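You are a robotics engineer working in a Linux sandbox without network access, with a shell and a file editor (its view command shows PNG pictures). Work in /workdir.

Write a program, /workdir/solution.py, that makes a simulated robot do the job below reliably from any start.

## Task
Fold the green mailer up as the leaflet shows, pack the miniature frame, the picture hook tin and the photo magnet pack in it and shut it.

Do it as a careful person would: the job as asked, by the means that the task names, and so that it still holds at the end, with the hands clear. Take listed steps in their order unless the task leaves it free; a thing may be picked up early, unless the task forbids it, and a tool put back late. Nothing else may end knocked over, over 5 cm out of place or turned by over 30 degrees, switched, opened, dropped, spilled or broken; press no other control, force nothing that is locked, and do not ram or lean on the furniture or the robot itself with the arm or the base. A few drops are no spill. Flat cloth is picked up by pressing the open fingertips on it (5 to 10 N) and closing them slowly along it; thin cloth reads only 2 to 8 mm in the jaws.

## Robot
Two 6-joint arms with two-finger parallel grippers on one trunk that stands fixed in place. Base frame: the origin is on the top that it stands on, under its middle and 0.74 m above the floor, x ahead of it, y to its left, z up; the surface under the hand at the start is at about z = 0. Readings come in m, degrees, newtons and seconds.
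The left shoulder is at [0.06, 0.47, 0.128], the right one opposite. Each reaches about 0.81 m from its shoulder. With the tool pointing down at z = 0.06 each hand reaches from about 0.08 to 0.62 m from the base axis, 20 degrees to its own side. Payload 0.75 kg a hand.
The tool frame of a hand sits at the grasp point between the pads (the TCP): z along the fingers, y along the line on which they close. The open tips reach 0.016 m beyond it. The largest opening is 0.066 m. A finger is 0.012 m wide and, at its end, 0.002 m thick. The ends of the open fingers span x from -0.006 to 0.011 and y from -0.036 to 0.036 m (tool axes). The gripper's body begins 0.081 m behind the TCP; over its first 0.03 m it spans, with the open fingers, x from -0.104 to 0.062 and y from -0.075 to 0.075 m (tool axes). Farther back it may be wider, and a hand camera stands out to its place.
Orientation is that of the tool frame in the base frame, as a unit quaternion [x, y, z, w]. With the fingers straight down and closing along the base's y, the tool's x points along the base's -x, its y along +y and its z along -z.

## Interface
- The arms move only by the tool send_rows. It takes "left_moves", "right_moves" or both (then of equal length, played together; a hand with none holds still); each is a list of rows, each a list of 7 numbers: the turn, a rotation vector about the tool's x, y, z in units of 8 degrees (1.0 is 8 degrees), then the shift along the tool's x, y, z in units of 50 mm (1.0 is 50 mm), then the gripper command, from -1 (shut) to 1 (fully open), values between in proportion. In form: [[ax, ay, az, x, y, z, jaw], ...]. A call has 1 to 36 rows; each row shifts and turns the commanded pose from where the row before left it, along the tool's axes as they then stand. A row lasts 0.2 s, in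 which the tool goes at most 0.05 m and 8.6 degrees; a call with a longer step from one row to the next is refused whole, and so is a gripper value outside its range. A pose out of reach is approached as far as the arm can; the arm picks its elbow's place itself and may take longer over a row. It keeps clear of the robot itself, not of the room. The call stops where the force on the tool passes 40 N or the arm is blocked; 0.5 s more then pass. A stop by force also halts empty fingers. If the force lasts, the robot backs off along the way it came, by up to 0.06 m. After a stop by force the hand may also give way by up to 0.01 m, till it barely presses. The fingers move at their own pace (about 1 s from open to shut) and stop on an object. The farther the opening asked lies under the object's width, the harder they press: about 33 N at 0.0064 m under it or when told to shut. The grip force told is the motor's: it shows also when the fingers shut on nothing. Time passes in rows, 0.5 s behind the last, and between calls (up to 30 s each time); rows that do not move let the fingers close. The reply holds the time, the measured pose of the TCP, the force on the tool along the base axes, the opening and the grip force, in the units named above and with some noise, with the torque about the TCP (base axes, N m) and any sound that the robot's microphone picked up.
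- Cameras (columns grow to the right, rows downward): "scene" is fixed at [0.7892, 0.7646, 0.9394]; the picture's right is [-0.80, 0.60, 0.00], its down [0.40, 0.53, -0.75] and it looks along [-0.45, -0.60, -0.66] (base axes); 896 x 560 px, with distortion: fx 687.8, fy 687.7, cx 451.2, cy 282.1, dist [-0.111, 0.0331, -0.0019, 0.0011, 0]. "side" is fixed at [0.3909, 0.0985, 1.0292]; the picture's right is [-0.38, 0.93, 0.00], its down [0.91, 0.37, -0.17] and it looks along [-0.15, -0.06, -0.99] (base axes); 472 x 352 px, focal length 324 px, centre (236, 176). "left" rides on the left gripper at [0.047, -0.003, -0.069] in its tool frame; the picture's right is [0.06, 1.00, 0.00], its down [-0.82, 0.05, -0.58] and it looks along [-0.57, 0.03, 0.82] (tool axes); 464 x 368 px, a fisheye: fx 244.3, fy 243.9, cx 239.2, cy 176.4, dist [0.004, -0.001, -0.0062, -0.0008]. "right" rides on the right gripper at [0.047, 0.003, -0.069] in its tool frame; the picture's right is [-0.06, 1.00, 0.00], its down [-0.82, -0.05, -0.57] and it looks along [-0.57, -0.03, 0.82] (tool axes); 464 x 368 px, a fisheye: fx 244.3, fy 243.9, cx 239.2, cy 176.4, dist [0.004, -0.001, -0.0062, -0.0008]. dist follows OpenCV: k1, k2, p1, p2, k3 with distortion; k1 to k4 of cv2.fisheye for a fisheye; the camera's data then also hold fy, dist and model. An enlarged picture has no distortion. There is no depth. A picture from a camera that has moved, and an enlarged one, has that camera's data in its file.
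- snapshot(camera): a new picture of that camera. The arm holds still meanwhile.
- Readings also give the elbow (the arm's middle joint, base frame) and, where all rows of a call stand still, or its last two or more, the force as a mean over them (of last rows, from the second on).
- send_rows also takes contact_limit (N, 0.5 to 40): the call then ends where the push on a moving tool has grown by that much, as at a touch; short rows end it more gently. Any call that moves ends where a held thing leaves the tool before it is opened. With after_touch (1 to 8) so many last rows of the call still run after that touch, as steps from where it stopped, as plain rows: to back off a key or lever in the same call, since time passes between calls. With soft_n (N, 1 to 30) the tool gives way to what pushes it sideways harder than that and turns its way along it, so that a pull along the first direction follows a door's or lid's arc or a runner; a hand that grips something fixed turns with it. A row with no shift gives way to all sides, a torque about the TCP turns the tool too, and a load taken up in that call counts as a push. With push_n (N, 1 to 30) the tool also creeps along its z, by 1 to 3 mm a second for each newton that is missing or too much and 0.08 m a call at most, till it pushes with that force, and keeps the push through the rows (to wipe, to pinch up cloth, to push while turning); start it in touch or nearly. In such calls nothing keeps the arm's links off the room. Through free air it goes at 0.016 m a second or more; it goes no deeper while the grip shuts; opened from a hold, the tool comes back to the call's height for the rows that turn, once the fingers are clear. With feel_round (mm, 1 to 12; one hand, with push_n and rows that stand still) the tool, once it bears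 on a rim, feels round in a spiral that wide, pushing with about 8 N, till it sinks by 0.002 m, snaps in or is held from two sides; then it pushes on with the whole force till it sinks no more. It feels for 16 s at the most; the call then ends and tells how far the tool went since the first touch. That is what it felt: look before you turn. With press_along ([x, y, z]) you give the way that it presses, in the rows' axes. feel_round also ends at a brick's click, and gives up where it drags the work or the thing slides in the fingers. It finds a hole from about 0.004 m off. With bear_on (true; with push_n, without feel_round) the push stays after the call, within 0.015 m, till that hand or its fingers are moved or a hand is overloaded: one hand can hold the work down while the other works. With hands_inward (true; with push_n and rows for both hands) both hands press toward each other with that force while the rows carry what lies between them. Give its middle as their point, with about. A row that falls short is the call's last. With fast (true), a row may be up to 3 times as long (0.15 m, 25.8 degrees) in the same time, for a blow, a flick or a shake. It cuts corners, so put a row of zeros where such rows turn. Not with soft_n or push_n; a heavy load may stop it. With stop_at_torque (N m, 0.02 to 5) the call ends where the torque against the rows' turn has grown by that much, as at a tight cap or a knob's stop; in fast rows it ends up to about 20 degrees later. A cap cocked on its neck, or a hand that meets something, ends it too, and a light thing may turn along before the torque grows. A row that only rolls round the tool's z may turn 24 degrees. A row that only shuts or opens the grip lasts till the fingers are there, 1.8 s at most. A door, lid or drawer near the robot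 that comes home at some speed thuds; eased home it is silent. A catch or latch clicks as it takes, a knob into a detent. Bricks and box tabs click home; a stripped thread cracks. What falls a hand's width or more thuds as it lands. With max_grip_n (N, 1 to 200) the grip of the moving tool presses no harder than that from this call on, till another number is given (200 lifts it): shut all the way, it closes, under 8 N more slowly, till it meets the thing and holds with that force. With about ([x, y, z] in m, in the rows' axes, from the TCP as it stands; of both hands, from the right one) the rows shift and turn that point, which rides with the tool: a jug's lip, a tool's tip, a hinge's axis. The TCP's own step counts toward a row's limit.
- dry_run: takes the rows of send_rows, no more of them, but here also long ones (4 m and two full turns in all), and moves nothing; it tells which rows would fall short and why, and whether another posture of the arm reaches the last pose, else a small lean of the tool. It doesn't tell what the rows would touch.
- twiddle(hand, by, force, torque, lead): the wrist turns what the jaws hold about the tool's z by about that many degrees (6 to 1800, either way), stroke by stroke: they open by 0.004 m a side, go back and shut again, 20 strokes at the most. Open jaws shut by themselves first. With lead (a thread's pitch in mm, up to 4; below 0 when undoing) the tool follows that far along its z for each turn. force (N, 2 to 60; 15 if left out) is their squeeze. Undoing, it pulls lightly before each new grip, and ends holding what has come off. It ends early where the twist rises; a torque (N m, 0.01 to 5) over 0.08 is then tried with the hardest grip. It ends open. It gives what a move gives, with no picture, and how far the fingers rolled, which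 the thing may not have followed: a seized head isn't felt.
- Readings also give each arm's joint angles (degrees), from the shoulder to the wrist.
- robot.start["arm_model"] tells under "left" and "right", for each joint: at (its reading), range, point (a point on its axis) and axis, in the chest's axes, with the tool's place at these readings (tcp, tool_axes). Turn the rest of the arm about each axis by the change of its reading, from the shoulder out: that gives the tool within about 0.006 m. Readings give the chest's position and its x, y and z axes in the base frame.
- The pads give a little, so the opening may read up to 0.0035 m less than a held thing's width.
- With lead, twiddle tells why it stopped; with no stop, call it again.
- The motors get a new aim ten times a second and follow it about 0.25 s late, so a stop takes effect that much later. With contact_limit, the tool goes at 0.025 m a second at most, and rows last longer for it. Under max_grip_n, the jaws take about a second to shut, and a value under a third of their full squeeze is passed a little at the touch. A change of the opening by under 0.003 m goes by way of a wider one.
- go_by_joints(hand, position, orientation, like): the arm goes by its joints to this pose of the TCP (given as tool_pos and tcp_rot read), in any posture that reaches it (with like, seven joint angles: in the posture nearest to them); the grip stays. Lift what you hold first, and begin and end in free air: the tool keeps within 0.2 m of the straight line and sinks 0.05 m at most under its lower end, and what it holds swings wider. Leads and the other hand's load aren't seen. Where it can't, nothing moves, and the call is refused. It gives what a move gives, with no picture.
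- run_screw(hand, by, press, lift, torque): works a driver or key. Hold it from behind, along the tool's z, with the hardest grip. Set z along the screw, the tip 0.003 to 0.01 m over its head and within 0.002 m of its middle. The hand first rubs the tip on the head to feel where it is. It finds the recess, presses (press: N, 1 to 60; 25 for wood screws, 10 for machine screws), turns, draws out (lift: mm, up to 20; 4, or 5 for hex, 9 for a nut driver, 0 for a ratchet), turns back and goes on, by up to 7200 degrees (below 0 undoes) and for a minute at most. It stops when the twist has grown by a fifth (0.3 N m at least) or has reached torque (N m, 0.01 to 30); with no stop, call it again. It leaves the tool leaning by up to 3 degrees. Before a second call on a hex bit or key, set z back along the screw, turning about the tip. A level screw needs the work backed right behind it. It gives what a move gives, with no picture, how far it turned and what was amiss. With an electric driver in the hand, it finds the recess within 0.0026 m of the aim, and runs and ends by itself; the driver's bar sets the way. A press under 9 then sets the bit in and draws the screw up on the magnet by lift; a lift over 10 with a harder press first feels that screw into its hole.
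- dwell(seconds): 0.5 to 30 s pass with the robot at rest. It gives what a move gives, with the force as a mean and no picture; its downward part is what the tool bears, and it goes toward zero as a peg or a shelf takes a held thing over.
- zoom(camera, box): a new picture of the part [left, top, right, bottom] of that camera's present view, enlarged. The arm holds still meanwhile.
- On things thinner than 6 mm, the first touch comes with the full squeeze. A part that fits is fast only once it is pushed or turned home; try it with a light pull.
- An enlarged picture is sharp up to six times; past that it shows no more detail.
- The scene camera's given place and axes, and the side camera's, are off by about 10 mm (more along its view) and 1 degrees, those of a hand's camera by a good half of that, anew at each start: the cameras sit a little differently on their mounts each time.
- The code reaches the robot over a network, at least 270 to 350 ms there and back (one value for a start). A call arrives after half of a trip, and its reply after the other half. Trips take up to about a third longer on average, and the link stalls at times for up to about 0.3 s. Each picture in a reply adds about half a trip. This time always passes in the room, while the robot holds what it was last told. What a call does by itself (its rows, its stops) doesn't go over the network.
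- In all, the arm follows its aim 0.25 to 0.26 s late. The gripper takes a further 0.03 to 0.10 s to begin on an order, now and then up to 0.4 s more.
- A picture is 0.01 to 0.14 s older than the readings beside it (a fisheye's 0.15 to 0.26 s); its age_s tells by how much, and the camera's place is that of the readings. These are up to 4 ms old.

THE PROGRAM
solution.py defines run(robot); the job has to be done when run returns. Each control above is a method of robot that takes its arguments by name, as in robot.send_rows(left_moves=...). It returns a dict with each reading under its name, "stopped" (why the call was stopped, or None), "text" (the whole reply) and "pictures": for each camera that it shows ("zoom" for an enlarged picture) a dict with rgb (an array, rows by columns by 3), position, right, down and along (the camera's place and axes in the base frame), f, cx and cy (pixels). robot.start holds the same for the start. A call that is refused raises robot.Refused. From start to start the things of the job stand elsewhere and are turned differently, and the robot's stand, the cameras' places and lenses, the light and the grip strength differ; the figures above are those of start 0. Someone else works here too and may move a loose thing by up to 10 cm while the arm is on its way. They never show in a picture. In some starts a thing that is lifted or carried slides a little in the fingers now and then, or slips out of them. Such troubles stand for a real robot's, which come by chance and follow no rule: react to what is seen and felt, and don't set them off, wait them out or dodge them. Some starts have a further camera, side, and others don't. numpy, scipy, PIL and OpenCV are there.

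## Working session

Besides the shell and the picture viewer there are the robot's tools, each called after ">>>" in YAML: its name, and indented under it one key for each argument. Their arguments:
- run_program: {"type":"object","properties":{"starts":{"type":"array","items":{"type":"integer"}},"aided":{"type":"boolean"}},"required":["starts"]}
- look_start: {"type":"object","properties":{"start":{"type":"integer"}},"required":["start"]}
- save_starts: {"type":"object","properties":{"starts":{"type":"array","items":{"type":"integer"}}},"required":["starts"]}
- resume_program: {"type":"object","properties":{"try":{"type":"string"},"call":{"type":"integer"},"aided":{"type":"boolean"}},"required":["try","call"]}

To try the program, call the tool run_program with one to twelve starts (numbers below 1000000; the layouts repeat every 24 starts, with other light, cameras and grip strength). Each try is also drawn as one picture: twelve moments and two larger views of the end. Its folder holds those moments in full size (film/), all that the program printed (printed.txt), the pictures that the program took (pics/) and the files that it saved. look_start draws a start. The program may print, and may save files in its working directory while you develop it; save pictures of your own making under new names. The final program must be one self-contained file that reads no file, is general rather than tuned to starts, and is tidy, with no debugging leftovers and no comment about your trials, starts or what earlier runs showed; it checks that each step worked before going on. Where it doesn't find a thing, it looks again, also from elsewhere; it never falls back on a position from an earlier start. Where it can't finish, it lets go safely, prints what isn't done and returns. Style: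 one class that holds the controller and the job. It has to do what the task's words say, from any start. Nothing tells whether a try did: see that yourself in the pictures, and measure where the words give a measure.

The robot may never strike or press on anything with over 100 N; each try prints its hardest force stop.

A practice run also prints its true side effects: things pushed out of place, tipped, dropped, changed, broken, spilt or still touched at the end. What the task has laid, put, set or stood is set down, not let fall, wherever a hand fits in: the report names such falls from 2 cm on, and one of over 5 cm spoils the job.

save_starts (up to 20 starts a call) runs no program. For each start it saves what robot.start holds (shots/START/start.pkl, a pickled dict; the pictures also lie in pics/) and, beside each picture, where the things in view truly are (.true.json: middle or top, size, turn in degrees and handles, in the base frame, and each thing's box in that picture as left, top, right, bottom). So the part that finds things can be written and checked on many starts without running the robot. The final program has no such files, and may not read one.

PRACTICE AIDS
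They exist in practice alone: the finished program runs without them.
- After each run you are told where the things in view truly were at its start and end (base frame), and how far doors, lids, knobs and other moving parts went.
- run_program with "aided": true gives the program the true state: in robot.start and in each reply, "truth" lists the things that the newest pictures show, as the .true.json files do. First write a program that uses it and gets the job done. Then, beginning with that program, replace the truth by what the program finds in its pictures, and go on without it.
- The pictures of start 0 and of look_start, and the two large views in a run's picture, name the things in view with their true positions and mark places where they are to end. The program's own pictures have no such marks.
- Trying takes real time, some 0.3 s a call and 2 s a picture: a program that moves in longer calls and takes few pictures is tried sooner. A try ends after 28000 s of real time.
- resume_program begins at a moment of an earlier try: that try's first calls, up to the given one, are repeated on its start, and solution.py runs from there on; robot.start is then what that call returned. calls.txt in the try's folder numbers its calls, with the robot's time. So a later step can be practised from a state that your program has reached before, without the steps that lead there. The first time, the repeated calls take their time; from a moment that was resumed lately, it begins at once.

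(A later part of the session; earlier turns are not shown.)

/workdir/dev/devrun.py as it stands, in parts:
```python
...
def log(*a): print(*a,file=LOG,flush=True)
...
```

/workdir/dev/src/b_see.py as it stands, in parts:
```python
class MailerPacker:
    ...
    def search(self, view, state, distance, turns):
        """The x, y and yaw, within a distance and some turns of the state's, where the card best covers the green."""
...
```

```bash
cd /workdir && awk '/^== 2/,/^== 6/' runs/071_start14/log.txt | cut -c1-230 | head -130
```

```text
== 2 raising the back wall
 m107 crease_back_ear:1065 L[-59,160,129] e[1,0,-1] F[3,-12,0] w66 | R[-89,-18,127] e[-4,2,-3] F[6,5,0] w0 
 m108 press_down:874 R[-91,-23,50] e[4,-3,0] F[2,1,3] w0 
 m109 press_down:875 R[-96,-19,13] e[-1,1,-1] F[2,1,3] w0 
 m110 press_down:876 R[-95,-21,6] e[0,-1,1] F[-1,-2,28] w0 
 m111 lift_flap:1009 L[-96,122,53] e[1,-1,2] F[0,-1,4] w66 
L113 lift_flap:1011 sl 349/10/52 err [4.4 1.2 0.5] slack [0.6]  
 m114 push_in:993 L[-95,116,13] e[2,1,-2] F[0,2,3] w66 
 m115 push_in:994 L[-96,117,7] e[1,2,2] F[-1,3,13] w66 
 m116 push_in:996 L[-97,111,8] e[0,0,0] F[-1,15,7] w66 box[300,-132,2]
 m117 lift_flap:1021 L[-97,117,10] e[0,6,-14] F[-2,4,-2] w66 
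 m118 push_in:993 L[-97,116,19] e[0,-1,-2] F[0,-3,3] w66 
 m119 push_in:994 L[-97,117,15] e[0,0,1] F[-1,-1,14] w66 
 m120 push_in:996 L[-97,114,15] e[0,1,0] F[1,13,8] w66 
 m121 lift_flap:1023 L[-97,80,55] e[0,0,1] F[-2,11,1] w66 be+=66 box[301,-133,2]
L123 lift_flap:1026 sl 370/9/55 err [3.9 1.4 0.4] slack [1.1] be+:67(67) 
 m124 crease_back_ear:1069 L[-96,123,56] e[1,1,0] F[3,-9,-2] w60 be+=41
 m125 rise:881 L[-95,121,109] e[2,0,-1] F[0,-1,-5] w60 
 m126 rise:881 R[-98,-19,107] e[-2,1,-3] F[1,1,-4] w0 box[300,-134,2]
L129 crease_back_ear:1073 slr 575/19/48 err [4.1 0.9 0.5] slack [0.1, 1.4] be+:41(41) 
 m130 raise_back:1104 L[-60,298,220] e[0,-2,0] F[0,0,-4] w30 | R[11,-201,110] e[1,-1,0] F[7,2,0] w0 
 m132 press_down:874 R[-7,-192,50] e[-2,-2,0] F[0,0,3] w0 
 m133 press_down:875 R[-5,-189,16] e[0,1,2] F[1,0,4] w0 
 m134 press_down:876 R[-6,-191,6] e[-1,-1,1] F[-4,-5,27] w0 
L136 raise_back:1107 sl 460/10/67 err [4.1 0.8 0.5] slack [0.2]  
 m137 raise_back:1119 L[-90,139,45] e[4,1,0] F[-2,6,2] w36 
L139 raise_back:1120 sl 463/21/111 err [4.  0.9 0.5] slack [1.1]  
 m140 raise_back:1121 L[-105,100,14] e[-1,0,0] F[-2,8,1] w16 
 m141 raise_back:1123 L[-105,100,13] e[0,0,-1] F[-4,10,4] w2 be+=52
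 m142 raise_back:1125 L[-33,104,38] e[2,-1,-1] F[1,-4,-3] w2 be+=-19 B=130 box[300,-133,2]
L144 raise_back:1127 sl 180/31/192 err [4.5 1.5 0.7] slack [0.8] B:116(130) lid:6(0?) be+:40(-20) box[299,-133,2]
 m145 raise_back:1136 R[-29,10,57] e[2,0,-2] F[-3,-5,1] w0 box[299,-133,3]
 m146 raise_back:1140 L[-25,102,32] e[-2,1,0] F[-6,16,11] w2 | R[-4,7,39] e[-1,-3,5] F[-5,-5,23] w0 be+=-36 B=146 be-=-13 box[304,-131,5]
 m147 raise_back:1141 L[-21,98,25] e[-1,-2,-3] F[-4,6,3] w18 | R[-3,8,36] e[0,-2,3] F[-3,-3,22] w0 B=150 be-=-28
 m149 creep:1091 R[-2,7,30] e[-1,-3,1] F[0,0,24] w0 be+=-52 B=155 be-=-51
 m151 creep:1091 R[-1,6,29] e[-2,-4,3] F[0,-1,25] w0 be+=-54 be-=-56
 m154 creep:1091 R[-1,7,29] e[-2,-3,4] F[-3,-5,24] w0 be+=-56 B=156 be-=-59
 m156 creep:1091 R[-1,7,28] e[-3,-3,4] F[-1,-2,29] w0 be-=-61 box[303,-131,5]
 m162 raise_back:1144 L[-24,101,29] e[0,0,-2] F[2,-7,0] w2 | R[-4,7,34] e[-1,-3,1] F[1,3,3] w0 be+=-38 B=150 be-=-45 box[304,-131,5]
 m163 raise_back:1146 L[-32,105,38] e[4,2,-2] F[4,-7,-2] w2 | R[-58,-216,111] e[2,4,1] F[0,0,-6] w0 be+=-30 B=129 box[297,-131,-1]
 m164 raise_back:1149 L[-54,103,45] e[4,0,-2] F[1,-2,3] w2 B=97 be-=-36 box[294,-135,-2]
 m165 raise_back:1150 L[-81,161,69] e[3,-1,-7] F[2,-8,-5] w30 be+=-23
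 m166 raise_back:1152 L[-61,289,188] e[-1,-1,-2] F[0,0,-5] w0 | R[59,-195,132] e[-1,5,2] F[-7,-2,-1] w0 
L170 raise_back:1155 slr 535/24/113 err [4.3 1.6 0.7] slack [1.9, 1.9] B:96(96?) lid:-1(0) be+:-24(-23?) be-:-35(-36) 
MARK 3 170 t 309 cpu 14 real 21:03
== 3 raising the front wall
L173 slide:937 slr 538/22/114 err [4.2 1.6 0.7] slack [2.0, 1.8]  
 m174 slide:947 L[-13,133,119] e[2,-2,-1] F[-4,7,-1] w0 | R[-15,-135,122] e[0,0,2] F[7,1,0] w0 
L177 slide:948 slr 485/23/139 err [4.4 1.6 0.8] slack [1.9, 1.7]  
 m178 slide:949 L[-12,135,16] e[3,0,0] F[1,-1,3] w0 | R[-16,-135,15] e[-1,0,-1] F[2,-1,3] w0 
 m179 slide:950 L[-16,140,6] e[-1,5,0] F[1,0,13] w0 | R[-17,-138,6] e[-2,-3,0] F[-6,-4,22] w0 
L182 slide:952 slr 366/51/165 err [4.2 2.2 0.9] slack [1.0, 1.6]  
 m183 slide:962 L[-38,157,6] e[2,7,0] F[8,-8,5] w0 | R[-29,-127,6] e[5,-7,0] F[6,2,4] w0 box[280,-122,0]
L186 slide:952 slr 386/49/173 err [ 4.   2.1 -0.1] slack [1.3, 1.3]  
 m187 slide:964 L[-23,148,125] e[-2,3,-1] F[0,0,-5] w0 | R[-14,-141,124] e[3,-1,-1] F[1,2,-5] w0 box[279,-121,0]
L190 slide:966 slr 500/53/161 err [3.7 1.4 0. ] slack [2.0, 2.4]  
 m191 raise_front:1162 R[127,-58,121] e[-3,2,1] F[-8,-6,-2] w60 
 m192 raise_front:1163 R[129,20,102] e[-1,0,2] F[-10,-9,-2] w60 B=94
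 m193 press_down:874 L[-27,119,40] e[1,-1,0] F[1,-1,3] w0 box[278,-122,0]
 m194 press_down:875 L[-26,119,14] e[2,-1,0] F[1,-2,3] w0 
 m195 press_down:876 L[-27,122,6] e[1,2,1] F[-2,2,15] w0 
L197 raise_front:1165 sr 277/16/67 err [3.7 1.2 0.6] slack [0.6]  
 m198 raise_front:1174 R[14,29,57] e[4,-1,-3] F[11,8,-1] w41 F=116 box[273,-124,-2]
 m199 raise_front:1175 R[0,29,42] e[8,-1,-1] F[8,6,10] w34 fe+=-7 F=141 fe-=-7 box[272,-124,-2]
 m201 creep:1091 R[-2,28,40] e[9,-2,1] F[6,7,19] w33 fe+=-14 F=144 fe-=-14
 m203 creep:1091 R[-3,28,37] e[10,-2,1] F[5,8,29] w32 fe+=-25 F=148 fe-=-25
 m205 creep:1091 R[-4,28,34] e[9,-2,-1] F[-2,3,26] w32 fe+=-40 F=152 fe-=-40
 m207 raise_front:1177 R[66,30,86] e[1,0,-4] F[9,10,0] w50 fe+=-33 F=93 fe-=-33
 m208 rise:881 R[67,29,116] e[2,-1,-4] F[1,1,-4] w50 
 m209 rise:881 L[-29,122,130] e[-3,1,0] F[0,0,-6] w0 B=92 box[270,-121,-2]
L212 raise_front:1182 slr 556/36/98 err [4.1 0.6 0.6] slack [1.6, 0.3] F:93(93) fe+:-30(-32) fe-:-32(-32) 
MARK 4 212 t 367 cpu 17 real 21:05
== 4 folding in the left ears
 m213 hold_for:1228 R[18,-57,140] e[-2,3,0] F[6,6,1] w0 
 m214 hold_for:1229 R[15,-50,39] e[0,-4,-1] F[2,0,3] w0 
 m215 press_down:874 R[-7,-44,25] e[2,2,0] F[6,6,-3] w0 
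 m216 press_down:875 R[-10,-48,13] e[-1,-2,-1] F[0,1,3] w0 B=90
 m217 press_down:876 R[-11,-51,5] e[-2,-5,0] F[-3,-2,18] w0 
L220 fold_ears:1253 sl 460/14/82 err [3.9 1.2 0.6] slack [1.0]  
 m221 fold_ear:1199 L[74,185,44] e[-1,5,4] F[-5,5,2] w66 
 m222 fold_ear:1201 L[75,151,31] e[-1,1,-1] F[-6,5,2] w66 
 m223 fold_ear:1202 L[22,125,29] e[6,0,-1] F[8,-7,-4] w40 fe+=23 F=96
 m224 fold_ear:1203 L[50,157,35] e[2,-1,1] F[6,-7,-5] w66 fe+=4 F=93
 m225 fold_ear:1204 L[112,156,32] e[1,-1,-2] F[-6,5,2] w66 
 m226 fold_ear:1205 L[51,63,42] e[-4,0,-2] F[-6,8,2] w66 fe+=124 F=80 box[270,-121,-1]
 m227 fold_ear:1208 L[51,64,43] e[-3,1,-1] F[9,-11,-1] w6 fe+=172 F=94 box[269,-121,-1]
 m228 fold_ear:1210 L[45,181,60] e[-2,1,0] F[6,-7,-4] w66 fe+=90 box[268,-120,0]
L230 fold_ear:1212 sl 416/36/101 err [4.2 1.3 0.2] slack [1.3] F:93(92) fe+:88(90) 
 m231 fold_ear:1199 L[-78,181,40] e[1,1,0] F[-3,5,4] w66 
 m232 fold_ear:1201 L[-80,150,34] e[-1,0,2] F[-2,6,2] w66 
 m233 fold_ear:1202 L[-21,124,28] e[-1,-1,-2] F[-5,5,3] w40 be+=31
 m234 fold_ear:1203 L[-49,159,33] e[1,1,-1] F[4,-7,-5] w66 be+=5
 m235 fold_ear:1204 L[-115,160,32] e[-1,3,-2] F[3,-7,-6] w66 
 m236 fold_ear:1205 L[-60,59,43] e[-1,-4,-1] F[-2,8,4] w66 be+=136 B=81
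 m237 fold_ear:1208 L[-54,61,43] e[0,-2,-1] F[-5,11,4] w6 be+=172 B=89 box[269,-120,0]
 m238 fold_ear:1210 L[-46,175,59] e[1,-5,-1] F[4,-7,-5] w66 be+=92 box[270,-120,-1]
L240 fold_ear:1212 sl 430/14/70 err [3.8 1.8 0.3] slack [0.7] B:87(89) be+:93(92) 
 m241 fold_ears:1256 L[-3,231,169] e[-3,1,-1] F[0,0,-6] w66 
MARK 5 242 t 426 cpu 19 real 21:07
== 5 rolling the left side
 m243 lift_flap:1009 L[6,219,50] e[-2,-3,0] F[0,-2,3] w66 
L245 lift_flap:1011 sl 424/21/74 err [3.9 1.5 0.3] slack [0.8]  
 m246 push_in:993 L[10,216,13] e[2,2,-2] F[-1,2,2] w66 
 m247 push_in:994 L[10,216,7] e[2,2,1] F[-3,3,14] w66 
 m248 push_in:996 L[10,211,8] e[2,1,1] F[-4,17,13] w66 
 m249 lift_flap:1021 L[5,215,9] e[-3,5,-14] F[-1,0,-4] w66 
 m250 push_in:993 L[11,217,20] e[3,1,-1] F[2,-2,4] w66 
 m251 push_in:994 L[11,218,14] e[3,2,1] F[-3,4,21] w66 
 m252 push_in:996 L[12,213,15] e[4,2,1] F[-5,16,13] w66 
 m253 lift_flap:1023 L[5,151,112] e[-3,-6,-1] F[-5,7,-2] w66 t+=5
L255 lift_flap:1026 sl 472/29/84 err [3.8 2.3 0.4] slack [0.9] o+:-1(0) t+:2(5) i+:1(0?) 
 m256 lift_flap:1029 L[11,223,48] e[3,1,-3] F[1,-1,2] w66 i+=-2
L258 lift_flap:1011 sl 418/26/76 err [4.1 2.  0.3] slack [0.9] o+:-0(0) t+:5(5) i+:-2(-2) 
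 m259 push_in:993 L[7,214,15] e[-1,0,1] F[1,0,3] w66 
 m260 push_in:994 L[7,215,7] e[-1,1,0] F[2,-3,14] w66 
 m261 push_in:996 L[6,209,7] e[-2,0,1] F[-1,13,14] w66 
 m262 lift_flap:1021 L[1,213,9] e[-7,3,-14] F[0,0,-5] w66 box[270,-119,-1]
 m263 push_in:993 L[8,214,23] e[0,-1,1] F[0,1,3] w66 box[270,-120,-1]
 m264 push_in:994 L[8,216,14] e[0,1,1] F[1,0,14] w65 
 m265 push_in:996 L[4,209,15] e[-4,-2,1] F[-4,12,3] w66 
 m266 lift_flap:1023 L[4,153,115] e[-4,-3,2] F[-5,10,-1] w66 o+=33 t+=22 i+=11
L268 lift_flap:1026 sl 464/36/100 err [3.9 2.5 0.5] slack [1.3] o+:33(34) t+:16(22) i+:19(11) 
 m269 roll_side:1292 L[14,62,127] e[0,3,0] F[-7,11,-3] w66 o+=86 t+=15 i+=5
 m270 roll_side:1293 L[12,254,128] e[-2,-1,3] F[7,-6,1] w66 t+=9 i+=1
L272 roll_side:1295 sl 448/33/90 err [4.2 2.5 0.4] slack [0.6] o+:40(86?) t+:6(9) i+:5(1) 
 m273 roll_side:1296 L[17,94,102] e[3,5,-2] F[-4,9,0] w65 o+=90 t+=26 i+=12
 m274 roll_side:1297 L[17,74,68] e[3,1,0] F[-4,9,1] w66 t+=69 i+=20
 m275 roll_side:1298 L[18,74,67] e[4,-4,24] F[-9,18,19] w65 i+=22
  STOP roll_side:1299 stopped in row 4 (left hand): the force on the tool passed its limit at 40 N (the readings are from after the 
 m276 roll_side:1299 L[19,69,57] e[0,0,0] F[6,-12,0] w55 o+=88 t+=79 F=91 i+=30 box[271,-121,-1]
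```

```bash
cd /workdir && awk '/^== 5/,/^== 6/' runs/071_start14/log.txt | cut -c1-200 | sed -n 22,60p; for s in 2 4 10 16 20; do echo START $s; grep -E "roll_side:(129[5-9]|130)" runs/071_start$s/log.txt | cut -c1-170; done; ls runs/071_start14 | head -80 | tr '\n' ' '
```

```text
 m266 lift_flap:1023 L[4,153,115] e[-4,-3,2] F[-5,10,-1] w66 o+=33 t+=22 i+=11
L268 lift_flap:1026 sl 464/36/100 err [3.9 2.5 0.5] slack [1.3] o+:33(34) t+:16(22) i+:19(11) 
 m269 roll_side:1292 L[14,62,127] e[0,3,0] F[-7,11,-3] w66 o+=86 t+=15 i+=5
 m270 roll_side:1293 L[12,254,128] e[-2,-1,3] F[7,-6,1] w66 t+=9 i+=1
L272 roll_side:1295 sl 448/33/90 err [4.2 2.5 0.4] slack [0.6] o+:40(86?) t+:6(9) i+:5(1) 
 m273 roll_side:1296 L[17,94,102] e[3,5,-2] F[-4,9,0] w65 o+=90 t+=26 i+=12
 m274 roll_side:1297 L[17,74,68] e[3,1,0] F[-4,9,1] w66 t+=69 i+=20
 m275 roll_side:1298 L[18,74,67] e[4,-4,24] F[-9,18,19] w65 i+=22
  STOP roll_side:1299 stopped in row 4 (left hand): the force on the tool passed its limit at 40 N (the readings are from after the 
 m276 roll_side:1299 L[19,69,57] e[0,0,0] F[6,-12,0] w55 o+=88 t+=79 F=91 i+=30 box[271,-121,-1]
 m277 roll_side:1301 L[15,81,31] e[1,-3,13] F[-5,11,1] w25 o+=90 t+=98 i+=63 box[272,-122,-2]
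 m278 roll_side:1302 L[12,83,30] e[-2,-7,13] F[-3,4,0] w22 t+=96 i+=67 be+=90 box[271,-121,-1]
 m279 roll_side:1306 L[12,83,30] e[-2,-7,19] F[3,-10,25] w22 t+=94 i+=70
 m280 roll_side:1306 L[12,83,30] e[-2,-7,22] F[2,-7,26] w22 
 m281 roll_side:1306 L[12,83,30] e[-2,-7,25] F[1,-4,30] w21 i+=72
 m282 roll_side:1306 L[13,83,30] e[-1,-7,25] F[1,-7,35] w21 t+=92
TROUBLE RuntimeError('the tabs of a side did not click home') ['<lambda>:1614', 'roll_side:1308']
 m284 clear_hands:1585 L[11,85,9] e[-2,2,-21] F[3,-10,11] w37 i+=74
 m285 clear_hands:1585 R[-13,-48,7] e[-3,5,2] F[0,3,2] w13 t+=90 B=88 box[271,-118,-1]
 m286 clear_hands:1591 L[9,97,63] e[-2,7,-47] F[1,-2,-5] w35 o+=87 t+=73 i+=67 o-=5 box[271,-99,0] tilt5
 m287 clear_hands:1591 L[9,233,189] e[0,3,-1] F[5,-8,2] w35 i+=45 o-=0 box[270,-100,0]
 m288 park:891 L[-15,562,222] e[0,-5,2] F[6,-1,3] w66 
 m289 clear_hands:1591 R[-2,-71,72] e[-1,-2,-11] F[1,1,-5] w14 
 m290 clear_hands:1591 R[0,-228,192] e[-1,2,2] F[1,0,-4] w14 
 m291 park:891 R[-4,-331,218] e[2,2,-2] F[1,0,-4] w65 
L293 attempt:1600 sr 453/64/156 err [3.6 2.5 0.7] slack [1.2]  
 m294 hold_for:1228 R[18,-65,137] e[-2,-5,-3] F[-4,-5,-1] w0 
 m295 hold_for:1229 R[19,-49,40] e[4,-3,0] F[1,0,3] w0 
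 m296 press_down:874 R[-8,-45,25] e[1,1,0] F[5,5,-2] w0 
 m297 press_down:875 R[-10,-46,15] e[-1,0,1] F[2,1,4] w0 
 m298 press_down:876 R[-10,-49,6] e[-1,-3,1] F[-1,-1,18] w0 
 m299 lift_flap:1009 L[4,230,49] e[-4,8,-2] F[1,-1,4] w66 o+=50 t+=54
L301 lift_flap:1011 sl 274/51/124 err [3.6 2.3 0.7] slack [0.6] t+:7(54) i+:5(45) 
 m302 lift_flap:1017 L[12,172,107] e[4,1,-1] F[1,-1,3] w66 
 m303 lift_flap:1018 L[4,147,110] e[-4,-7,1] F[-4,7,-1] w66 
 m304 lift_flap:1023 L[7,149,113] e[-1,-7,1] F[6,-9,-1] w66 
L306 lift_flap:1026 sl 379/28/80 err [3.6 2.4 0.7] slack [0.7] o+:50(50) t+:54(54) i+:44(45) 
 m307 roll_side:1292 L[19,60,123] e[5,1,-4] F[-5,10,-2] w66 
 m308 roll_side:1293 L[21,252,125] e[7,-2,0] F[7,-6,0] w66 
START 2
L253 roll_side:1295 sl 379/35/104 err [ 4.7 -2.6 -0.3] slack [0.6] o+:37(89?) t+:9(1) i+:10(1) 
 m254 roll_side:1296 L[16,92,103] e[2,2,-1] F[-4,9,2] w66 i+=14 t+=25 o+=90
 m255 roll_side:1297 L[16,74,70] e[2,2,2] F[-4,8,2] w66 t+=74 o+=88
 m256 roll_side:1298 L[17,74,66] e[3,-5,24] F[-5,15,18] w65 i+=20
 m257 roll_side:1299 L[16,83,18] e[2,1,-1] F[-3,9,1] w30 i+=64 t+=98 be+=90
 m258 roll_side:1301 L[15,82,18] e[1,-2,0] F[-3,4,0] w27 i+=66
 m259 roll_side:1302 L[15,91,19] e[1,1,2] F[0,1,5] w8 i+=109 t+=71 o+=90
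 m260 roll_side:1306 L[16,91,15] e[2,1,4] F[2,-4,17] w9 i+=99 t+=82
L307 roll_side:1295 sr 292/41/153 err [ 5.  -4.6  0.1] slack [0.6] o-:40(90?) t-:3(1) i-:-0(1) 
 m308 roll_side:1296 R[15,-93,103] e[1,-4,-1] F[-4,-9,0] w66 i-=14 t-=25
 m309 roll_side:1297 R[16,-74,68] e[2,-1,0] F[-4,-7,0] w66 i-=12 t-=78 o-=88 box[276,13,0] tilt1
 m310 roll_side:1298 R[16,-79,44] e[2,-1,1] F[-4,-6,3] w66 i-=24 t-=98
 m311 roll_side:1299 R[13,-83,18] e[-1,-1,-1] F[-3,-5,2] w30 i-=64 fe-=90 be-=90 box[274,12,0] tilt1
 m312 roll_side:1301 R[11,-83,18] e[-3,1,0] F[-3,-4,1] w27 box[273,11,0] tilt1
 m313 roll_side:1302 R[14,-90,19] e[0,0,2] F[-4,-5,4] w8 i-=110 t-=70 o-=90 box[275,12,0] tilt1
 m314 roll_side:1306 R[14,-90,15] e[0,0,4] F[1,2,22] w9 i-=99 t-=81 box[275,13,0] tilt1
START 4
L282 roll_side:1295 sl 305/37/137 err [-6.   1.3 -0.1] slack [0.4] o+:39(90?) t+:4(1) i+:2(1) 
 m283 roll_side:1296 L[16,92,103] e[2,3,-1] F[-5,11,0] w65 i+=14 t+=27
 m284 roll_side:1297 L[17,74,71] e[3,1,3] F[-4,9,0] w66 t+=74 o+=89
 m285 roll_side:1298 L[16,77,45] e[2,-1,3] F[-5,11,2] w66 i+=20 t+=98
 m286 roll_side:1299 L[19,82,20] e[5,0,1] F[-4,9,2] w27 i+=64
 m287 roll_side:1301 L[18,82,18] e[4,-2,0] F[-4,9,0] w27 be+=90 fe+=90
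 m288 roll_side:1302 L[18,91,19] e[4,1,2] F[-5,11,2] w8 i+=110 t+=70
 m289 roll_side:1306 L[18,91,18] e[4,1,7] F[-4,9,20] w9 i+=99 t+=81
L336 roll_side:1295 sr 292/32/66 err [-5.9  0.9  0.2] slack [0.9] o-:37(88?) t-:19(1) i-:-13(1) 
 m337 roll_side:1296 R[17,-94,102] e[3,-5,-1] F[-4,-8,1] w65 i-=14 t-=25 o-=90
 m338 roll_side:1297 R[17,-75,67] e[3,-3,-1] F[-3,-7,1] w66 t-=77
 m339 roll_side:1298 R[17,-80,43] e[3,-1,1] F[-4,-6,1] w66 i-=23 t-=98
 m340 roll_side:1299 R[15,-84,16] e[1,-2,-3] F[-4,-6,2] w31 i-=64 fe-=91 be-=91 box[287,8,0] tilt1
 m341 roll_side:1301 R[14,-84,16] e[0,0,-1] F[-4,-7,4] w28 fe-=90 box[286,7,0] tilt1
 m342 roll_side:1302 R[16,-92,17] e[2,-2,0] F[-5,-9,3] w8 i-=110 t-=70 box[288,9,0] tilt1
 m343 roll_side:1306 R[16,-92,16] e[2,-2,5] F[-1,-1,27] w8 i-=100 t-=81
START 10
L258 roll_side:1295 sl 247/38/42 err [ 0.3 -0.6  0.1] slack [0.7] o+:40(90?) t+:7(2) i+:23(2) 
 m259 roll_side:1296 L[17,94,102] e[3,4,-2] F[-5,9,1] w65 t+=25 i+=14
 m260 roll_side:1297 L[18,74,69] e[4,2,1] F[-4,9,1] w66 t+=71 i+=16
 m261 roll_side:1298 L[18,74,68] e[4,-4,25] F[-8,18,18] w65 i+=20
  STOP roll_side:1299 stopped in row 3 (left hand): the force on the tool passed its limit at 40 N (the readings are from after the 
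 m262 roll_side:1299 L[19,74,54] e[0,0,0] F[6,-13,-1] w48 o+=88 F=90 t+=89 i+=27 box[281,-118,0]
 m263 roll_side:1301 L[17,82,28] e[3,-2,11] F[-4,8,2] w26 o+=90 t+=98 be+=90 i+=63 box[282,-119,-1]
 m264 roll_side:1302 L[17,89,30] e[3,-1,13] F[-5,12,4] w8 t+=70 i+=110
 m265 roll_side:1306 L[17,89,21] e[3,-1,10] F[2,-3,16] w9 t+=83 i+=98
L312 roll_side:1295 sr 287/32/76 err [-2.2 -5.2  1.2] slack [1.0] w+:5(-0) o-:39(90?) t-:16(1) i-:-13(1) 
 m313 roll_side:1296 R[15,-94,103] e[1,-4,-1] F[-5,-7,0] w66 i-=14 t-=25
 m314 roll_side:1297 R[15,-76,68] e[1,-3,0] F[-5,-6,1] w66 o-=88 i-=12 t-=81
 m315 roll_side:1298 R[14,-80,43] e[0,-1,1] F[-5,-5,1] w66 fe-=90 i-=28 t-=98
 m316 roll_side:1299 R[12,-81,19] e[-2,1,1] F[-4,-3,2] w31 o-=89 i-=64 box[281,7,0] tilt3
 m317 roll_side:1301 R[10,-80,20] e[-4,4,2] F[-5,-3,3] w27 box[279,5,0] tilt3
 m318 roll_side:1302 R[12,-88,21] e[-2,2,4] F[-2,1,8] w8 i-=109 t-=71 box[280,6,1] tilt3
 m319 roll_side:1306 R[13,-88,11] e[-1,2,0] F[4,8,15] w9 i-=97 t-=83
START 16
L275 roll_side:1295 sl 296/54/106 err [-3.7 -3.5 -0.5] slack [0.5] o+:45(88?) t+:19(6) i+:0(2) 
 m276 roll_side:1296 L[16,93,104] e[2,3,0] F[-4,10,1] w66 i+=14 t+=24 o+=90
 m277 roll_side:1297 L[16,73,69] e[2,0,2] F[-4,9,1] w66 t+=72
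 m278 roll_side:1298 L[16,79,44] e[2,1,2] F[-4,9,1] w66 i+=36 t+=84 o+=89 F=91
 m279 roll_side:1299 L[15,83,18] e[1,1,-1] F[-5,10,1] w31 i+=62 t+=99
 m280 roll_side:1301 L[15,83,18] e[1,-1,0] F[-4,8,0] w27 i+=65 be+=90
 m281 roll_side:1302 L[16,92,19] e[2,2,2] F[-4,9,4] w8 i+=108 t+=72
 m282 roll_side:1306 L[15,92,5] e[1,2,-6] F[3,-6,13] w9 i+=98 t+=82
L329 roll_side:1295 sr 282/27/89 err [-2.5 -4.2 -0.2] slack [0.6] o-:38(90?) t-:1(1) i-:13(1) 
 m330 roll_side:1296 R[16,-93,103] e[2,-4,-1] F[-6,-8,0] w66 i-=14 t-=25 box[285,14,1] tilt1
 m331 roll_side:1297 R[15,-75,70] e[1,-2,2] F[-5,-7,1] w66 t-=75
 m332 roll_side:1298 R[15,-80,45] e[1,-2,3] F[-6,-7,1] w66 i-=21 t-=98 o-=88
 m333 roll_side:1299 R[13,-84,19] e[-1,-2,0] F[-5,-6,1] w30 fe-=90 i-=64 be-=90 box[285,13,1] tilt1
 m334 roll_side:1301 R[11,-84,19] e[-3,0,1] F[-5,-5,0] w26 box[283,12,1] tilt1
 m335 roll_side:1302 R[14,-91,20] e[0,-1,3] F[-4,-7,3] w8 i-=109 t-=71 o-=90 box[285,14,1] tilt1
 m336 roll_side:1306 R[12,-92,10] e[-2,-2,-1] F[4,7,12] w9 i-=98 t-=82 box[285,13,1] tilt1
START 20
L262 roll_side:1295 sl 245/42/71 err [-0.1 -0.1  0.1] slack [0.3] be+:99(94) o+:41(89?) t+:10(1) i+:10(1) 
 m263 roll_side:1296 L[15,92,104] e[1,3,0] F[-5,9,0] w66 i+=14 t+=23 o+=90
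 m264 roll_side:1297 L[16,72,71] e[2,-1,3] F[-3,9,1] w66 t+=72
 m265 roll_side:1298 L[16,72,66] e[2,-7,24] F[-6,16,16] w65 t+=77 o+=89
 m266 roll_side:1299 L[15,83,20] e[1,1,1] F[-3,7,1] w30 i+=64 t+=98 fe+=90 be+=90
 m267 roll_side:1301 L[15,82,20] e[1,-2,2] F[-2,6,0] w27 box[275,-116,1]
 m268 roll_side:1302 L[15,89,21] e[1,-1,4] F[-4,10,2] w8 i+=110 t+=70 box[276,-116,1]
 m269 roll_side:1306 L[15,90,17] e[1,0,6] F[4,-8,21] w9 i+=100 t+=81
L370 roll_side:1295 sr 163/28/57 err [-0.8 -0.7  0.8] slack [0.6] o-:34(40?) t-:9(1) i-:6(1) box[282,14,-1]
 m371 roll_side:1296 R[18,-95,103] e[4,-6,-1] F[-5,-8,0] w66 i-=14 t-=21 o-=90
 m372 roll_side:1297 R[19,-75,66] e[5,-2,-2] F[-5,-6,1] w66 i-=13 t-=77
 m373 roll_side:1298 R[18,-79,43] e[4,-1,0] F[-3,-5,3] w66 i-=33 t-=89 o-=88
 m374 roll_side:1299 R[17,-83,16] e[3,-1,-3] F[-2,-3,2] w30 i-=65 fe-=90 t-=98 be-=90
 m375 roll_side:1301 R[15,-83,16] e[1,1,-2] F[-4,-2,2] w27 box[281,14,-1]
 m376 roll_side:1302 R[16,-91,17] e[2,-1,0] F[-1,-2,8] w8 i-=109 t-=71 o-=90
 m377 roll_side:1306 R[16,-91,14] e[2,-1,3] F[1,3,22] w9 i-=98 t-=82
calls.txt film film.png log.txt look0003.pkl look0006.pkl look0009.pkl look0012.pkl look0015.pkl look0018.pkl look0021.pkl look0024.pkl look0027.pkl look0031.pkl look0036.pkl look0039.pkl look0042.pkl look0045.pkl look0048.pkl look0051.pkl look0054.pkl look0057.pkl look0061.pkl look0064.pkl look0067.pkl look0071.pkl look0076.pkl look0080.pkl look0084.pkl look0088.pkl look0095.pkl look0100.pkl look0106.pkl look0113.pkl look0123.pkl look0129.pkl look0136.pkl look0139.pkl look0144.pkl look0170.pkl look0173.pkl look0177.pkl look0182.pkl look0186.pkl look0190.pkl look0197.pkl look0212.pkl look0220.pkl look0230.pkl look0240.pkl look0245.pkl look0255.pkl look0258.pkl look0268.pkl look0272.pkl look0293.pkl look0301.pkl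 look0306.pkl look0310.pkl look0331.pkl look0338.pkl look0343.pkl look0347.pkl marks.pkl pics printed.txt shot0283.jpg shot0321.jpg shot0358.jpg shot0367.jpg solution.py 
```

```bash
cd /workdir && cat > /tmp/jam.py <<'E'
import glob,re
for f in sorted(glob.glob('runs/0[5-7]*/log.txt')):
    st={}; rs=[]
    for l in open(f):
        if 'roll_side' in l and l.startswith(' m'):
            m=re.search(r'([LR])\[(-?\d+),(-?\d+),(-?\d+)\] e\[(-?\d+),(-?\d+),(-?\d+)\]',l)
            if m:
                h,x,y,z,ex,ey,ez=m.group(1),*map(int,m.groups()[1:])
                if 38<=z-ez<=47 and 70<abs(y-ey)<86 and 'w6' in l:
                    print(f[5:-8],h,'x',x,'ez',ez,'JAM' if ez>10 else '   ',{k:st.get(k) for k in (['F','B','fe+','be+'] if h=='L' else ['F','B','fe-','be-'])},'|',l.split('w6')[1][1:].strip())
        for k,v in re.findall(r' ([A-Za-z]+[+-]?)=(-?\d+)',l): st[k]=int(v)
E
python3 /tmp/jam.py
```

```text
070_start0 L x 14 ez 2     {'F': 90, 'B': 80, 'fe+': 93, 'be+': 96} | t+=73 i+=47 be+=93
070_start10 L x 14 ez 0     {'F': 92, 'B': 80, 'fe+': 93, 'be+': 96} | be+=94 i+=54
070_start14 L x 12 ez 0     {'F': 92, 'B': 80, 'fe+': 90, 'be+': 90} | o+=88 t+=72 i+=53
070_start5 L x 15 ez 0     {'F': 91, 'B': 83, 'fe+': 93, 'be+': 92} | i+=33 t+=89
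070_start5 R x 16 ez 1     {'F': 91, 'B': 86, 'fe-': 91, 'be-': 93} | i-=20 t-=99
070_start7 L x 20 ez 24 JAM {'F': 92, 'B': 92, 'fe+': 91, 'be+': 91} | t+=76 i+=16 box[281,-122,0]
070_start7 R x 15 ez -2     {'F': 92, 'B': 92, 'fe-': 90, 'be-': 95} | i-=24 t-=99
071_start10 L x 18 ez 25 JAM {'F': 93, 'B': 89, 'fe+': 91, 'be+': 91} | i+=20
071_start10 R x 14 ez 1     {'F': 90, 'B': 89, 'fe-': 93, 'be-': 90} | fe-=90 i-=28 t-=98
071_start14 L x 18 ez 24 JAM {'F': 94, 'B': 89, 'fe+': 90, 'be+': 92} | i+=22
071_start16 L x 16 ez 2     {'F': 93, 'B': 89, 'fe+': 90, 'be+': 92} | i+=36 t+=84 o+=89 F=91
071_start16 R x 15 ez 3     {'F': 91, 'B': 89, 'fe-': 94, 'be-': 92} | i-=21 t-=98 o-=88
071_start2 L x 17 ez 24 JAM {'F': 92, 'B': 90, 'fe+': 91, 'be+': 93} | i+=20
071_start2 R x 16 ez 1     {'F': 92, 'B': 90, 'fe-': 93, 'be-': 91} | i-=24 t-=98
071_start20 L x 16 ez 24 JAM {'F': 92, 'B': 89, 'fe+': 93, 'be+': 94} | t+=77 o+=89
071_start20 R x 18 ez 0     {'F': 92, 'B': 91, 'fe-': 92, 'be-': 102} | i-=33 t-=89 o-=88
071_start4 L x 16 ez 3     {'F': 90, 'B': 89, 'fe+': 92, 'be+': 91} | i+=20 t+=98
071_start4 R x 17 ez 1     {'F': 90, 'B': 89, 'fe-': 93, 'be-': 92} | i-=23 t-=98
```

View /workdir/runs/071_start14/shot0283.jpg

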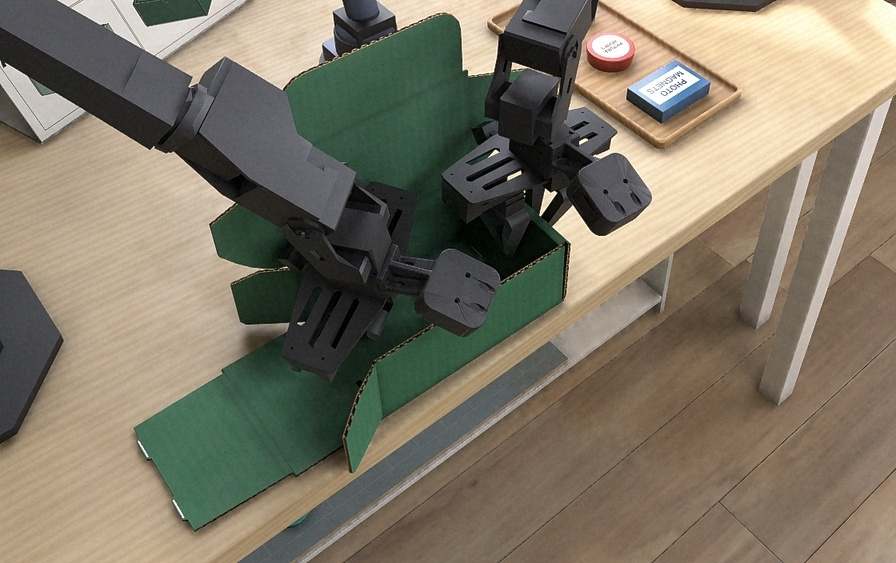

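```bash
cd /workdir && for f in runs/07[01]*/log.txt; do echo $f; grep -E "fold_ear:[0-9]+ [LR]\[-?(4[5-9]|5[0-9]|6[0-2]),-?(5[5-9]|6[0-9]),4[0-9]\].* w[0-9] " $f | cut -c1-130; done; for s in 2 4 10 14 16 20; do grep -E "^L.*(raise_front:1182|fold_ear:1212)" runs/071_start$s/log.txt | cut -c1-150; done
```

```text
runs/070_start0/log.txt
 m223 fold_ear:1154 L[52,65,43] e[-1,2,-1] F[9,-10,-1] w6 F=92 fe+=172 box[270,-121,0]
 m233 fold_ear:1154 L[-54,64,42] e[-1,1,-2] F[-4,7,4] w4 be+=5
runs/070_start10/log.txt
 m225 fold_ear:1154 L[52,62,44] e[-1,-1,0] F[8,-11,0] w6 F=92 fe+=172 box[279,-117,-1]
 m235 fold_ear:1154 L[-56,61,48] e[-3,-2,4] F[-4,6,3] w4 B=94 be+=5
runs/070_start14/log.txt
 m225 fold_ear:1154 L[52,61,41] e[-2,-2,-3] F[7,-12,0] w6 fe+=172 F=92
 m235 fold_ear:1154 L[-57,62,40] e[-3,-1,-4] F[-3,5,2] w3 be+=6 B=94
runs/070_start16/log.txt
 m225 fold_ear:1154 L[54,61,41] e[1,-2,-3] F[7,-11,0] w6 F=90 fe+=172
 m235 fold_ear:1154 L[-53,62,44] e[0,-1,0] F[-2,5,3] w5 be+=5 B=95
 m245 fold_ear:1154 L[-56,62,41] e[-2,-1,-3] F[-4,1,-1] w4 B=91 box[317,-145,-27]
 m255 fold_ear:1154 L[-56,63,41] e[-2,0,-3] F[-12,6,5] w6 be+=172 B=91 box[317,-143,-27]
runs/070_start2/log.txt
 m220 fold_ear:1154 L[51,62,41] e[-2,-1,-3] F[6,-11,0] w6 F=92 fe+=172
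 m230 fold_ear:1154 L[-55,59,45] e[-1,-4,1] F[-3,5,3] w5 be+=5
 m250 fold_ear:1154 L[-54,66,45] e[0,3,1] F[-7,2,3] w7 be-=-31 B=88 be+=172 box[315,-140,-31]
runs/070_start4/log.txt
 m272 fold_ear:1154 L[51,62,43] e[-2,-1,-1] F[9,-11,-1] w7 fe+=172 F=93 box[283,-120,0]
 m282 fold_ear:1154 L[-54,65,48] e[-1,2,4] F[-4,6,4] w4 be+=5
 m292 fold_ear:1154 L[-55,64,41] e[-1,1,-3] F[-4,5,1] w4 
 m302 fold_ear:1154 L[-56,66,42] e[-3,3,-2] F[-8,4,4] w6 be+=172 B=92 box[324,-143,-26]
runs/070_start5/log.txt
 m223 fold_ear:1154 L[52,62,44] e[-1,-1,0] F[8,-11,-1] w6 F=91 fe+=172 box[272,-121,0]
 m233 fold_ear:1154 L[-55,61,44] e[-1,-2,0] F[-3,5,5] w4 
 m243 fold_ear:1154 L[-47,66,44] e[7,3,0] F[1,0,0] w7 be-=-30 B=86 be+=172 box[299,-135,-15]
 m307 fold_ear:1154 R[52,-60,40] e[-2,3,-4] F[7,9,0] w6 fe-=172
 m317 fold_ear:1154 R[-53,-63,44] e[1,0,0] F[-3,-6,4] w6 be-=172 B=86 box[273,5,-1]
runs/070_start7/log.txt
 m251 fold_ear:1154 L[51,61,44] e[-2,-2,0] F[6,-9,0] w7 fe+=172 F=92 box[282,-122,0]
 m261 fold_ear:1154 L[-54,62,43] e[0,-1,-1] F[-1,5,3] w6 be+=172 B=89
 m307 fold_ear:1154 R[49,-63,42] e[-5,0,-2] F[3,5,-1] w6 fe-=172 box[280,0,-2]
 m317 fold_ear:1154 R[-53,-63,46] e[1,0,2] F[-3,-9,8] w6 be-=172 box[278,2,-3]
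runs/071_start10/log.txt
 m226 fold_ear:1208 L[52,62,42] e[-1,-1,-2] F[9,-12,-6] w6 F=93 fe+=172 box[280,-118,0]
 m236 fold_ear:1208 L[-55,61,45] e[-1,-2,1] F[-4,11,6] w6 B=89 be+=172
 m284 fold_ear:1208 R[53,-64,43] e[0,-1,-1] F[7,5,0] w6 fe-=172 box[280,6,0] tilt2
 m294 fold_ear:1208 R[-52,-61,49] e[2,2,5] F[-4,-8,7] w6 be-=172 box[279,7,-1] tilt2
runs/071_start14/log.txt
 m227 fold_ear:1208 L[51,64,43] e[-3,1,-1] F[9,-11,-1] w6 fe+=172 F=94 box[269,-121,-1]
 m237 fold_ear:1208 L[-54,61,43] e[0,-2,-1] F[-5,11,4] w6 be+=172 B=89 box[269,-120,0]
runs/071_start16/log.txt
 m230 fold_ear:1208 L[51,63,44] e[-2,0,0] F[8,-10,-1] w6 F=93 fe+=172 box[274,-117,1]
 m240 fold_ear:1208 L[-53,61,47] e[0,-2,3] F[-5,13,6] w6 be+=172 B=89
 m301 fold_ear:1208 R[51,-64,43] e[-2,-1,-1] F[6,7,-4] w6 fe-=172 box[281,11,0]
 m311 fold_ear:1208 R[-53,-63,47] e[0,0,3] F[-3,-8,9] w6 be-=172 box[282,12,0]
runs/071_start2/log.txt
 m221 fold_ear:1208 L[52,62,44] e[-2,-1,0] F[8,-11,0] w6 F=92 fe+=172 box[270,-118,1]
 m231 fold_ear:1208 L[-55,64,46] e[-1,1,2] F[-5,12,7] w6 B=90 be+=172
 m279 fold_ear:1208 R[51,-61,42] e[-2,2,-2] F[5,6,0] w6 fe-=172 box[272,11,-2]
 m289 fold_ear:1208 R[-50,-62,49] e[3,1,5] F[-5,-7,8] w6 be-=172 box[274,12,-1]
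runs/071_start20/log.txt
 m229 fold_ear:1208 L[51,63,46] e[-2,0,2] F[8,-11,1] w6 fe+=172 F=92 box[276,-117,1]
 m239 fold_ear:1208 L[-53,64,45] e[0,1,1] F[-5,11,5] w6 be+=172 B=89
 m298 fold_ear:1208 R[-54,-63,48] e[0,0,4] F[-2,-5,7] w6 be-=172 box[278,10,-2] tilt1
 m318 fold_ear:1208 R[-54,-61,49] e[0,2,5] F[-6,-8,7] w6 be-=172 box[283,11,-1] tilt1
 m352 fold_ear:1208 R[-59,-61,49] e[-5,2,5] F[-7,-11,7] w6 be-=172 B=91 box[284,11,0]
runs/071_start4/log.txt
 m250 fold_ear:1208 L[53,61,44] e[0,-2,0] F[9,-12,-5] w7 fe+=172 F=90 box[286,-116,1]
 m260 fold_ear:1208 L[-54,62,44] e[-1,-1,0] F[-4,7,4] w6 be+=172 B=89
 m308 fold_ear:1208 R[49,-62,41] e[-4,1,-3] F[5,6,-1] w6 fe-=172 box[284,6,-1]
 m318 fold_ear:1208 R[-51,-60,49] e[2,3,5] F[-3,-7,6] w6 be-=172 t+=82 box[286,7,-1]
L206 raise_front:1182 slr 425/22/183 err [ 4.5 -2.3 -0.9] slack [1.4, 0.9] F:92(92) fe+:-25(-30) fe-:-29(-30) 
L224 fold_ear:1212 sl 363/11/117 err [ 4.6 -2.4 -1. ] slack [0.4] F:93(92) fe+:95(91) 
L234 fold_ear:1212 sl 352/19/110 err [ 4.6 -1.6 -0.5] slack [1.4] B:89(90) be+:98(93) 
L282 fold_ear:1212 sr 324/20/132 err [ 6.1 -2.  -0.3] slack [0.5] F:91(91) fe-:89(93) 
L292 fold_ear:1212 sr 313/23/123 err [ 6.1 -4.4 -0.9] slack [0.5] B:89(90?) be-:90(91) 
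L235 raise_front:1182 slr 468/25/136 err [-6.1 -0.5 -0.7] slack [1.6, 0.7] F:90(91) fe+:-21(-23) fe-:-23(-23) 
L253 fold_ear:1212 sl 291/10/116 err [-6.   1.2  0.2] slack [0.7] F:91(91) fe+:89(92) 
L263 fold_ear:1212 sl 342/13/117 err [-5.1  0.3 -0.2] slack [1.1] B:88(90) be+:90(91) 
L311 fold_ear:1212 sr 267/16/66 err [-5.3  1.6  0.2] slack [1.2] F:90(91) fe-:95(93) 
L321 fold_ear:1212 sr 270/15/53 err [-5.6  0.9 -0.1] slack [1.0] B:88(89?) be-:94(92) 
L211 raise_front:1182 slr 469/28/92 err [-0.2 -1.6  0. ] slack [1.2, 1.1] F:93(93) fe+:-30(-34) fe-:-33(-34) 
L229 fold_ear:1212 sl 312/12/29 err [ 0.2 -1.8 -0.6] slack [0.6] F:91(92) fe+:82(91) 
L239 fold_ear:1212 sl 340/17/40 err [-0.  -1.3 -0. ] slack [1.5] B:87(89) be+:88(91) 
L287 fold_ear:1212 sr 335/22/74 err [-1.4 -1.8  0.1] slack [0.7] F:90(90) fe-:76(93) 
L297 fold_ear:1212 sr 266/11/55 err [-2.2 -3.3  0.5] slack [0.9] B:88(89?) be-:89(90) 
L212 raise_front:1182 slr 556/36/98 err [4.1 0.6 0.6] slack [1.6, 0.3] F:93(93) fe+:-30(-32) fe-:-32(-32) 
L230 fold_ear:1212 sl 416/36/101 err [4.2 1.3 0.2] slack [1.3] F:93(92) fe+:88(90) 
L240 fold_ear:1212 sl 430/14/70 err [3.8 1.8 0.3] slack [0.7] B:87(89) be+:93(92) 
L215 raise_front:1182 slr 505/19/119 err [-3.9 -4.7 -0.8] slack [0.8, 0.6] F:91(92) fe+:-26(-28) fe-:-27(-28) 
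L233 fold_ear:1212 sl 277/8/98 err [-3.2 -4.  -0.9] slack [1.5] F:92(92) fe+:83(90) 
L243 fold_ear:1212 sl 347/12/97 err [-2.9 -3.6 -0.6] slack [1.1] B:88(90) be+:89(92) 
L304 fold_ear:1212 sr 308/15/79 err [-2.4 -2.3 -0.2] slack [1.3] F:90(91) fe-:94(94) 
L314 fold_ear:1212 sr 288/9/56 err [-2.5 -2.8 -0.2] slack [1.4] B:90(90?) be-:92(92) 
L214 raise_front:1182 slr 375/45/136 err [-0.2 -0.1 -0. ] slack [1.3, 1.3] F:93(93) fe+:-28(-32) fe-:-31(-32) 
L232 fold_ear:1212 sl 260/23/83 err [ 0.6 -0.8  0.2] slack [1.2] F:94(92) fe+:98(93) 
L242 fold_ear:1212 sl 253/23/72 err [ 0.8 -0.4  0.1] slack [1.3] B:91(90) be+:100(94) 
L291 fold_ear:1212 sr 187/20/64 err [ 0.4 -1.8 -0.8] slack [1.2] F:90(91) fe-:88(92) 
L301 fold_ear:1212 sr 148/25/71 err [-0.5 -1.9 -0.5] slack [1.6] B:90(90?) be-:10(93) 
L311 fold_ear:1212 sr 132/15/79 err [ 1.1 -1.4 -0. ] slack [1.7] B:89(90?) be-:15(97) 
L321 fold_ear:1212 sr 131/16/63 err [ 0.7 -1.9 -0.4] slack [1.8] B:90(90?) be-:10(100) box[284,10,1] tilt1
L355 fold_ear:1212 sr 137/10/57 err [ 0.8 -1.2 -0.7] slack [1.9] B:89(91?) be-:96(102) 
```

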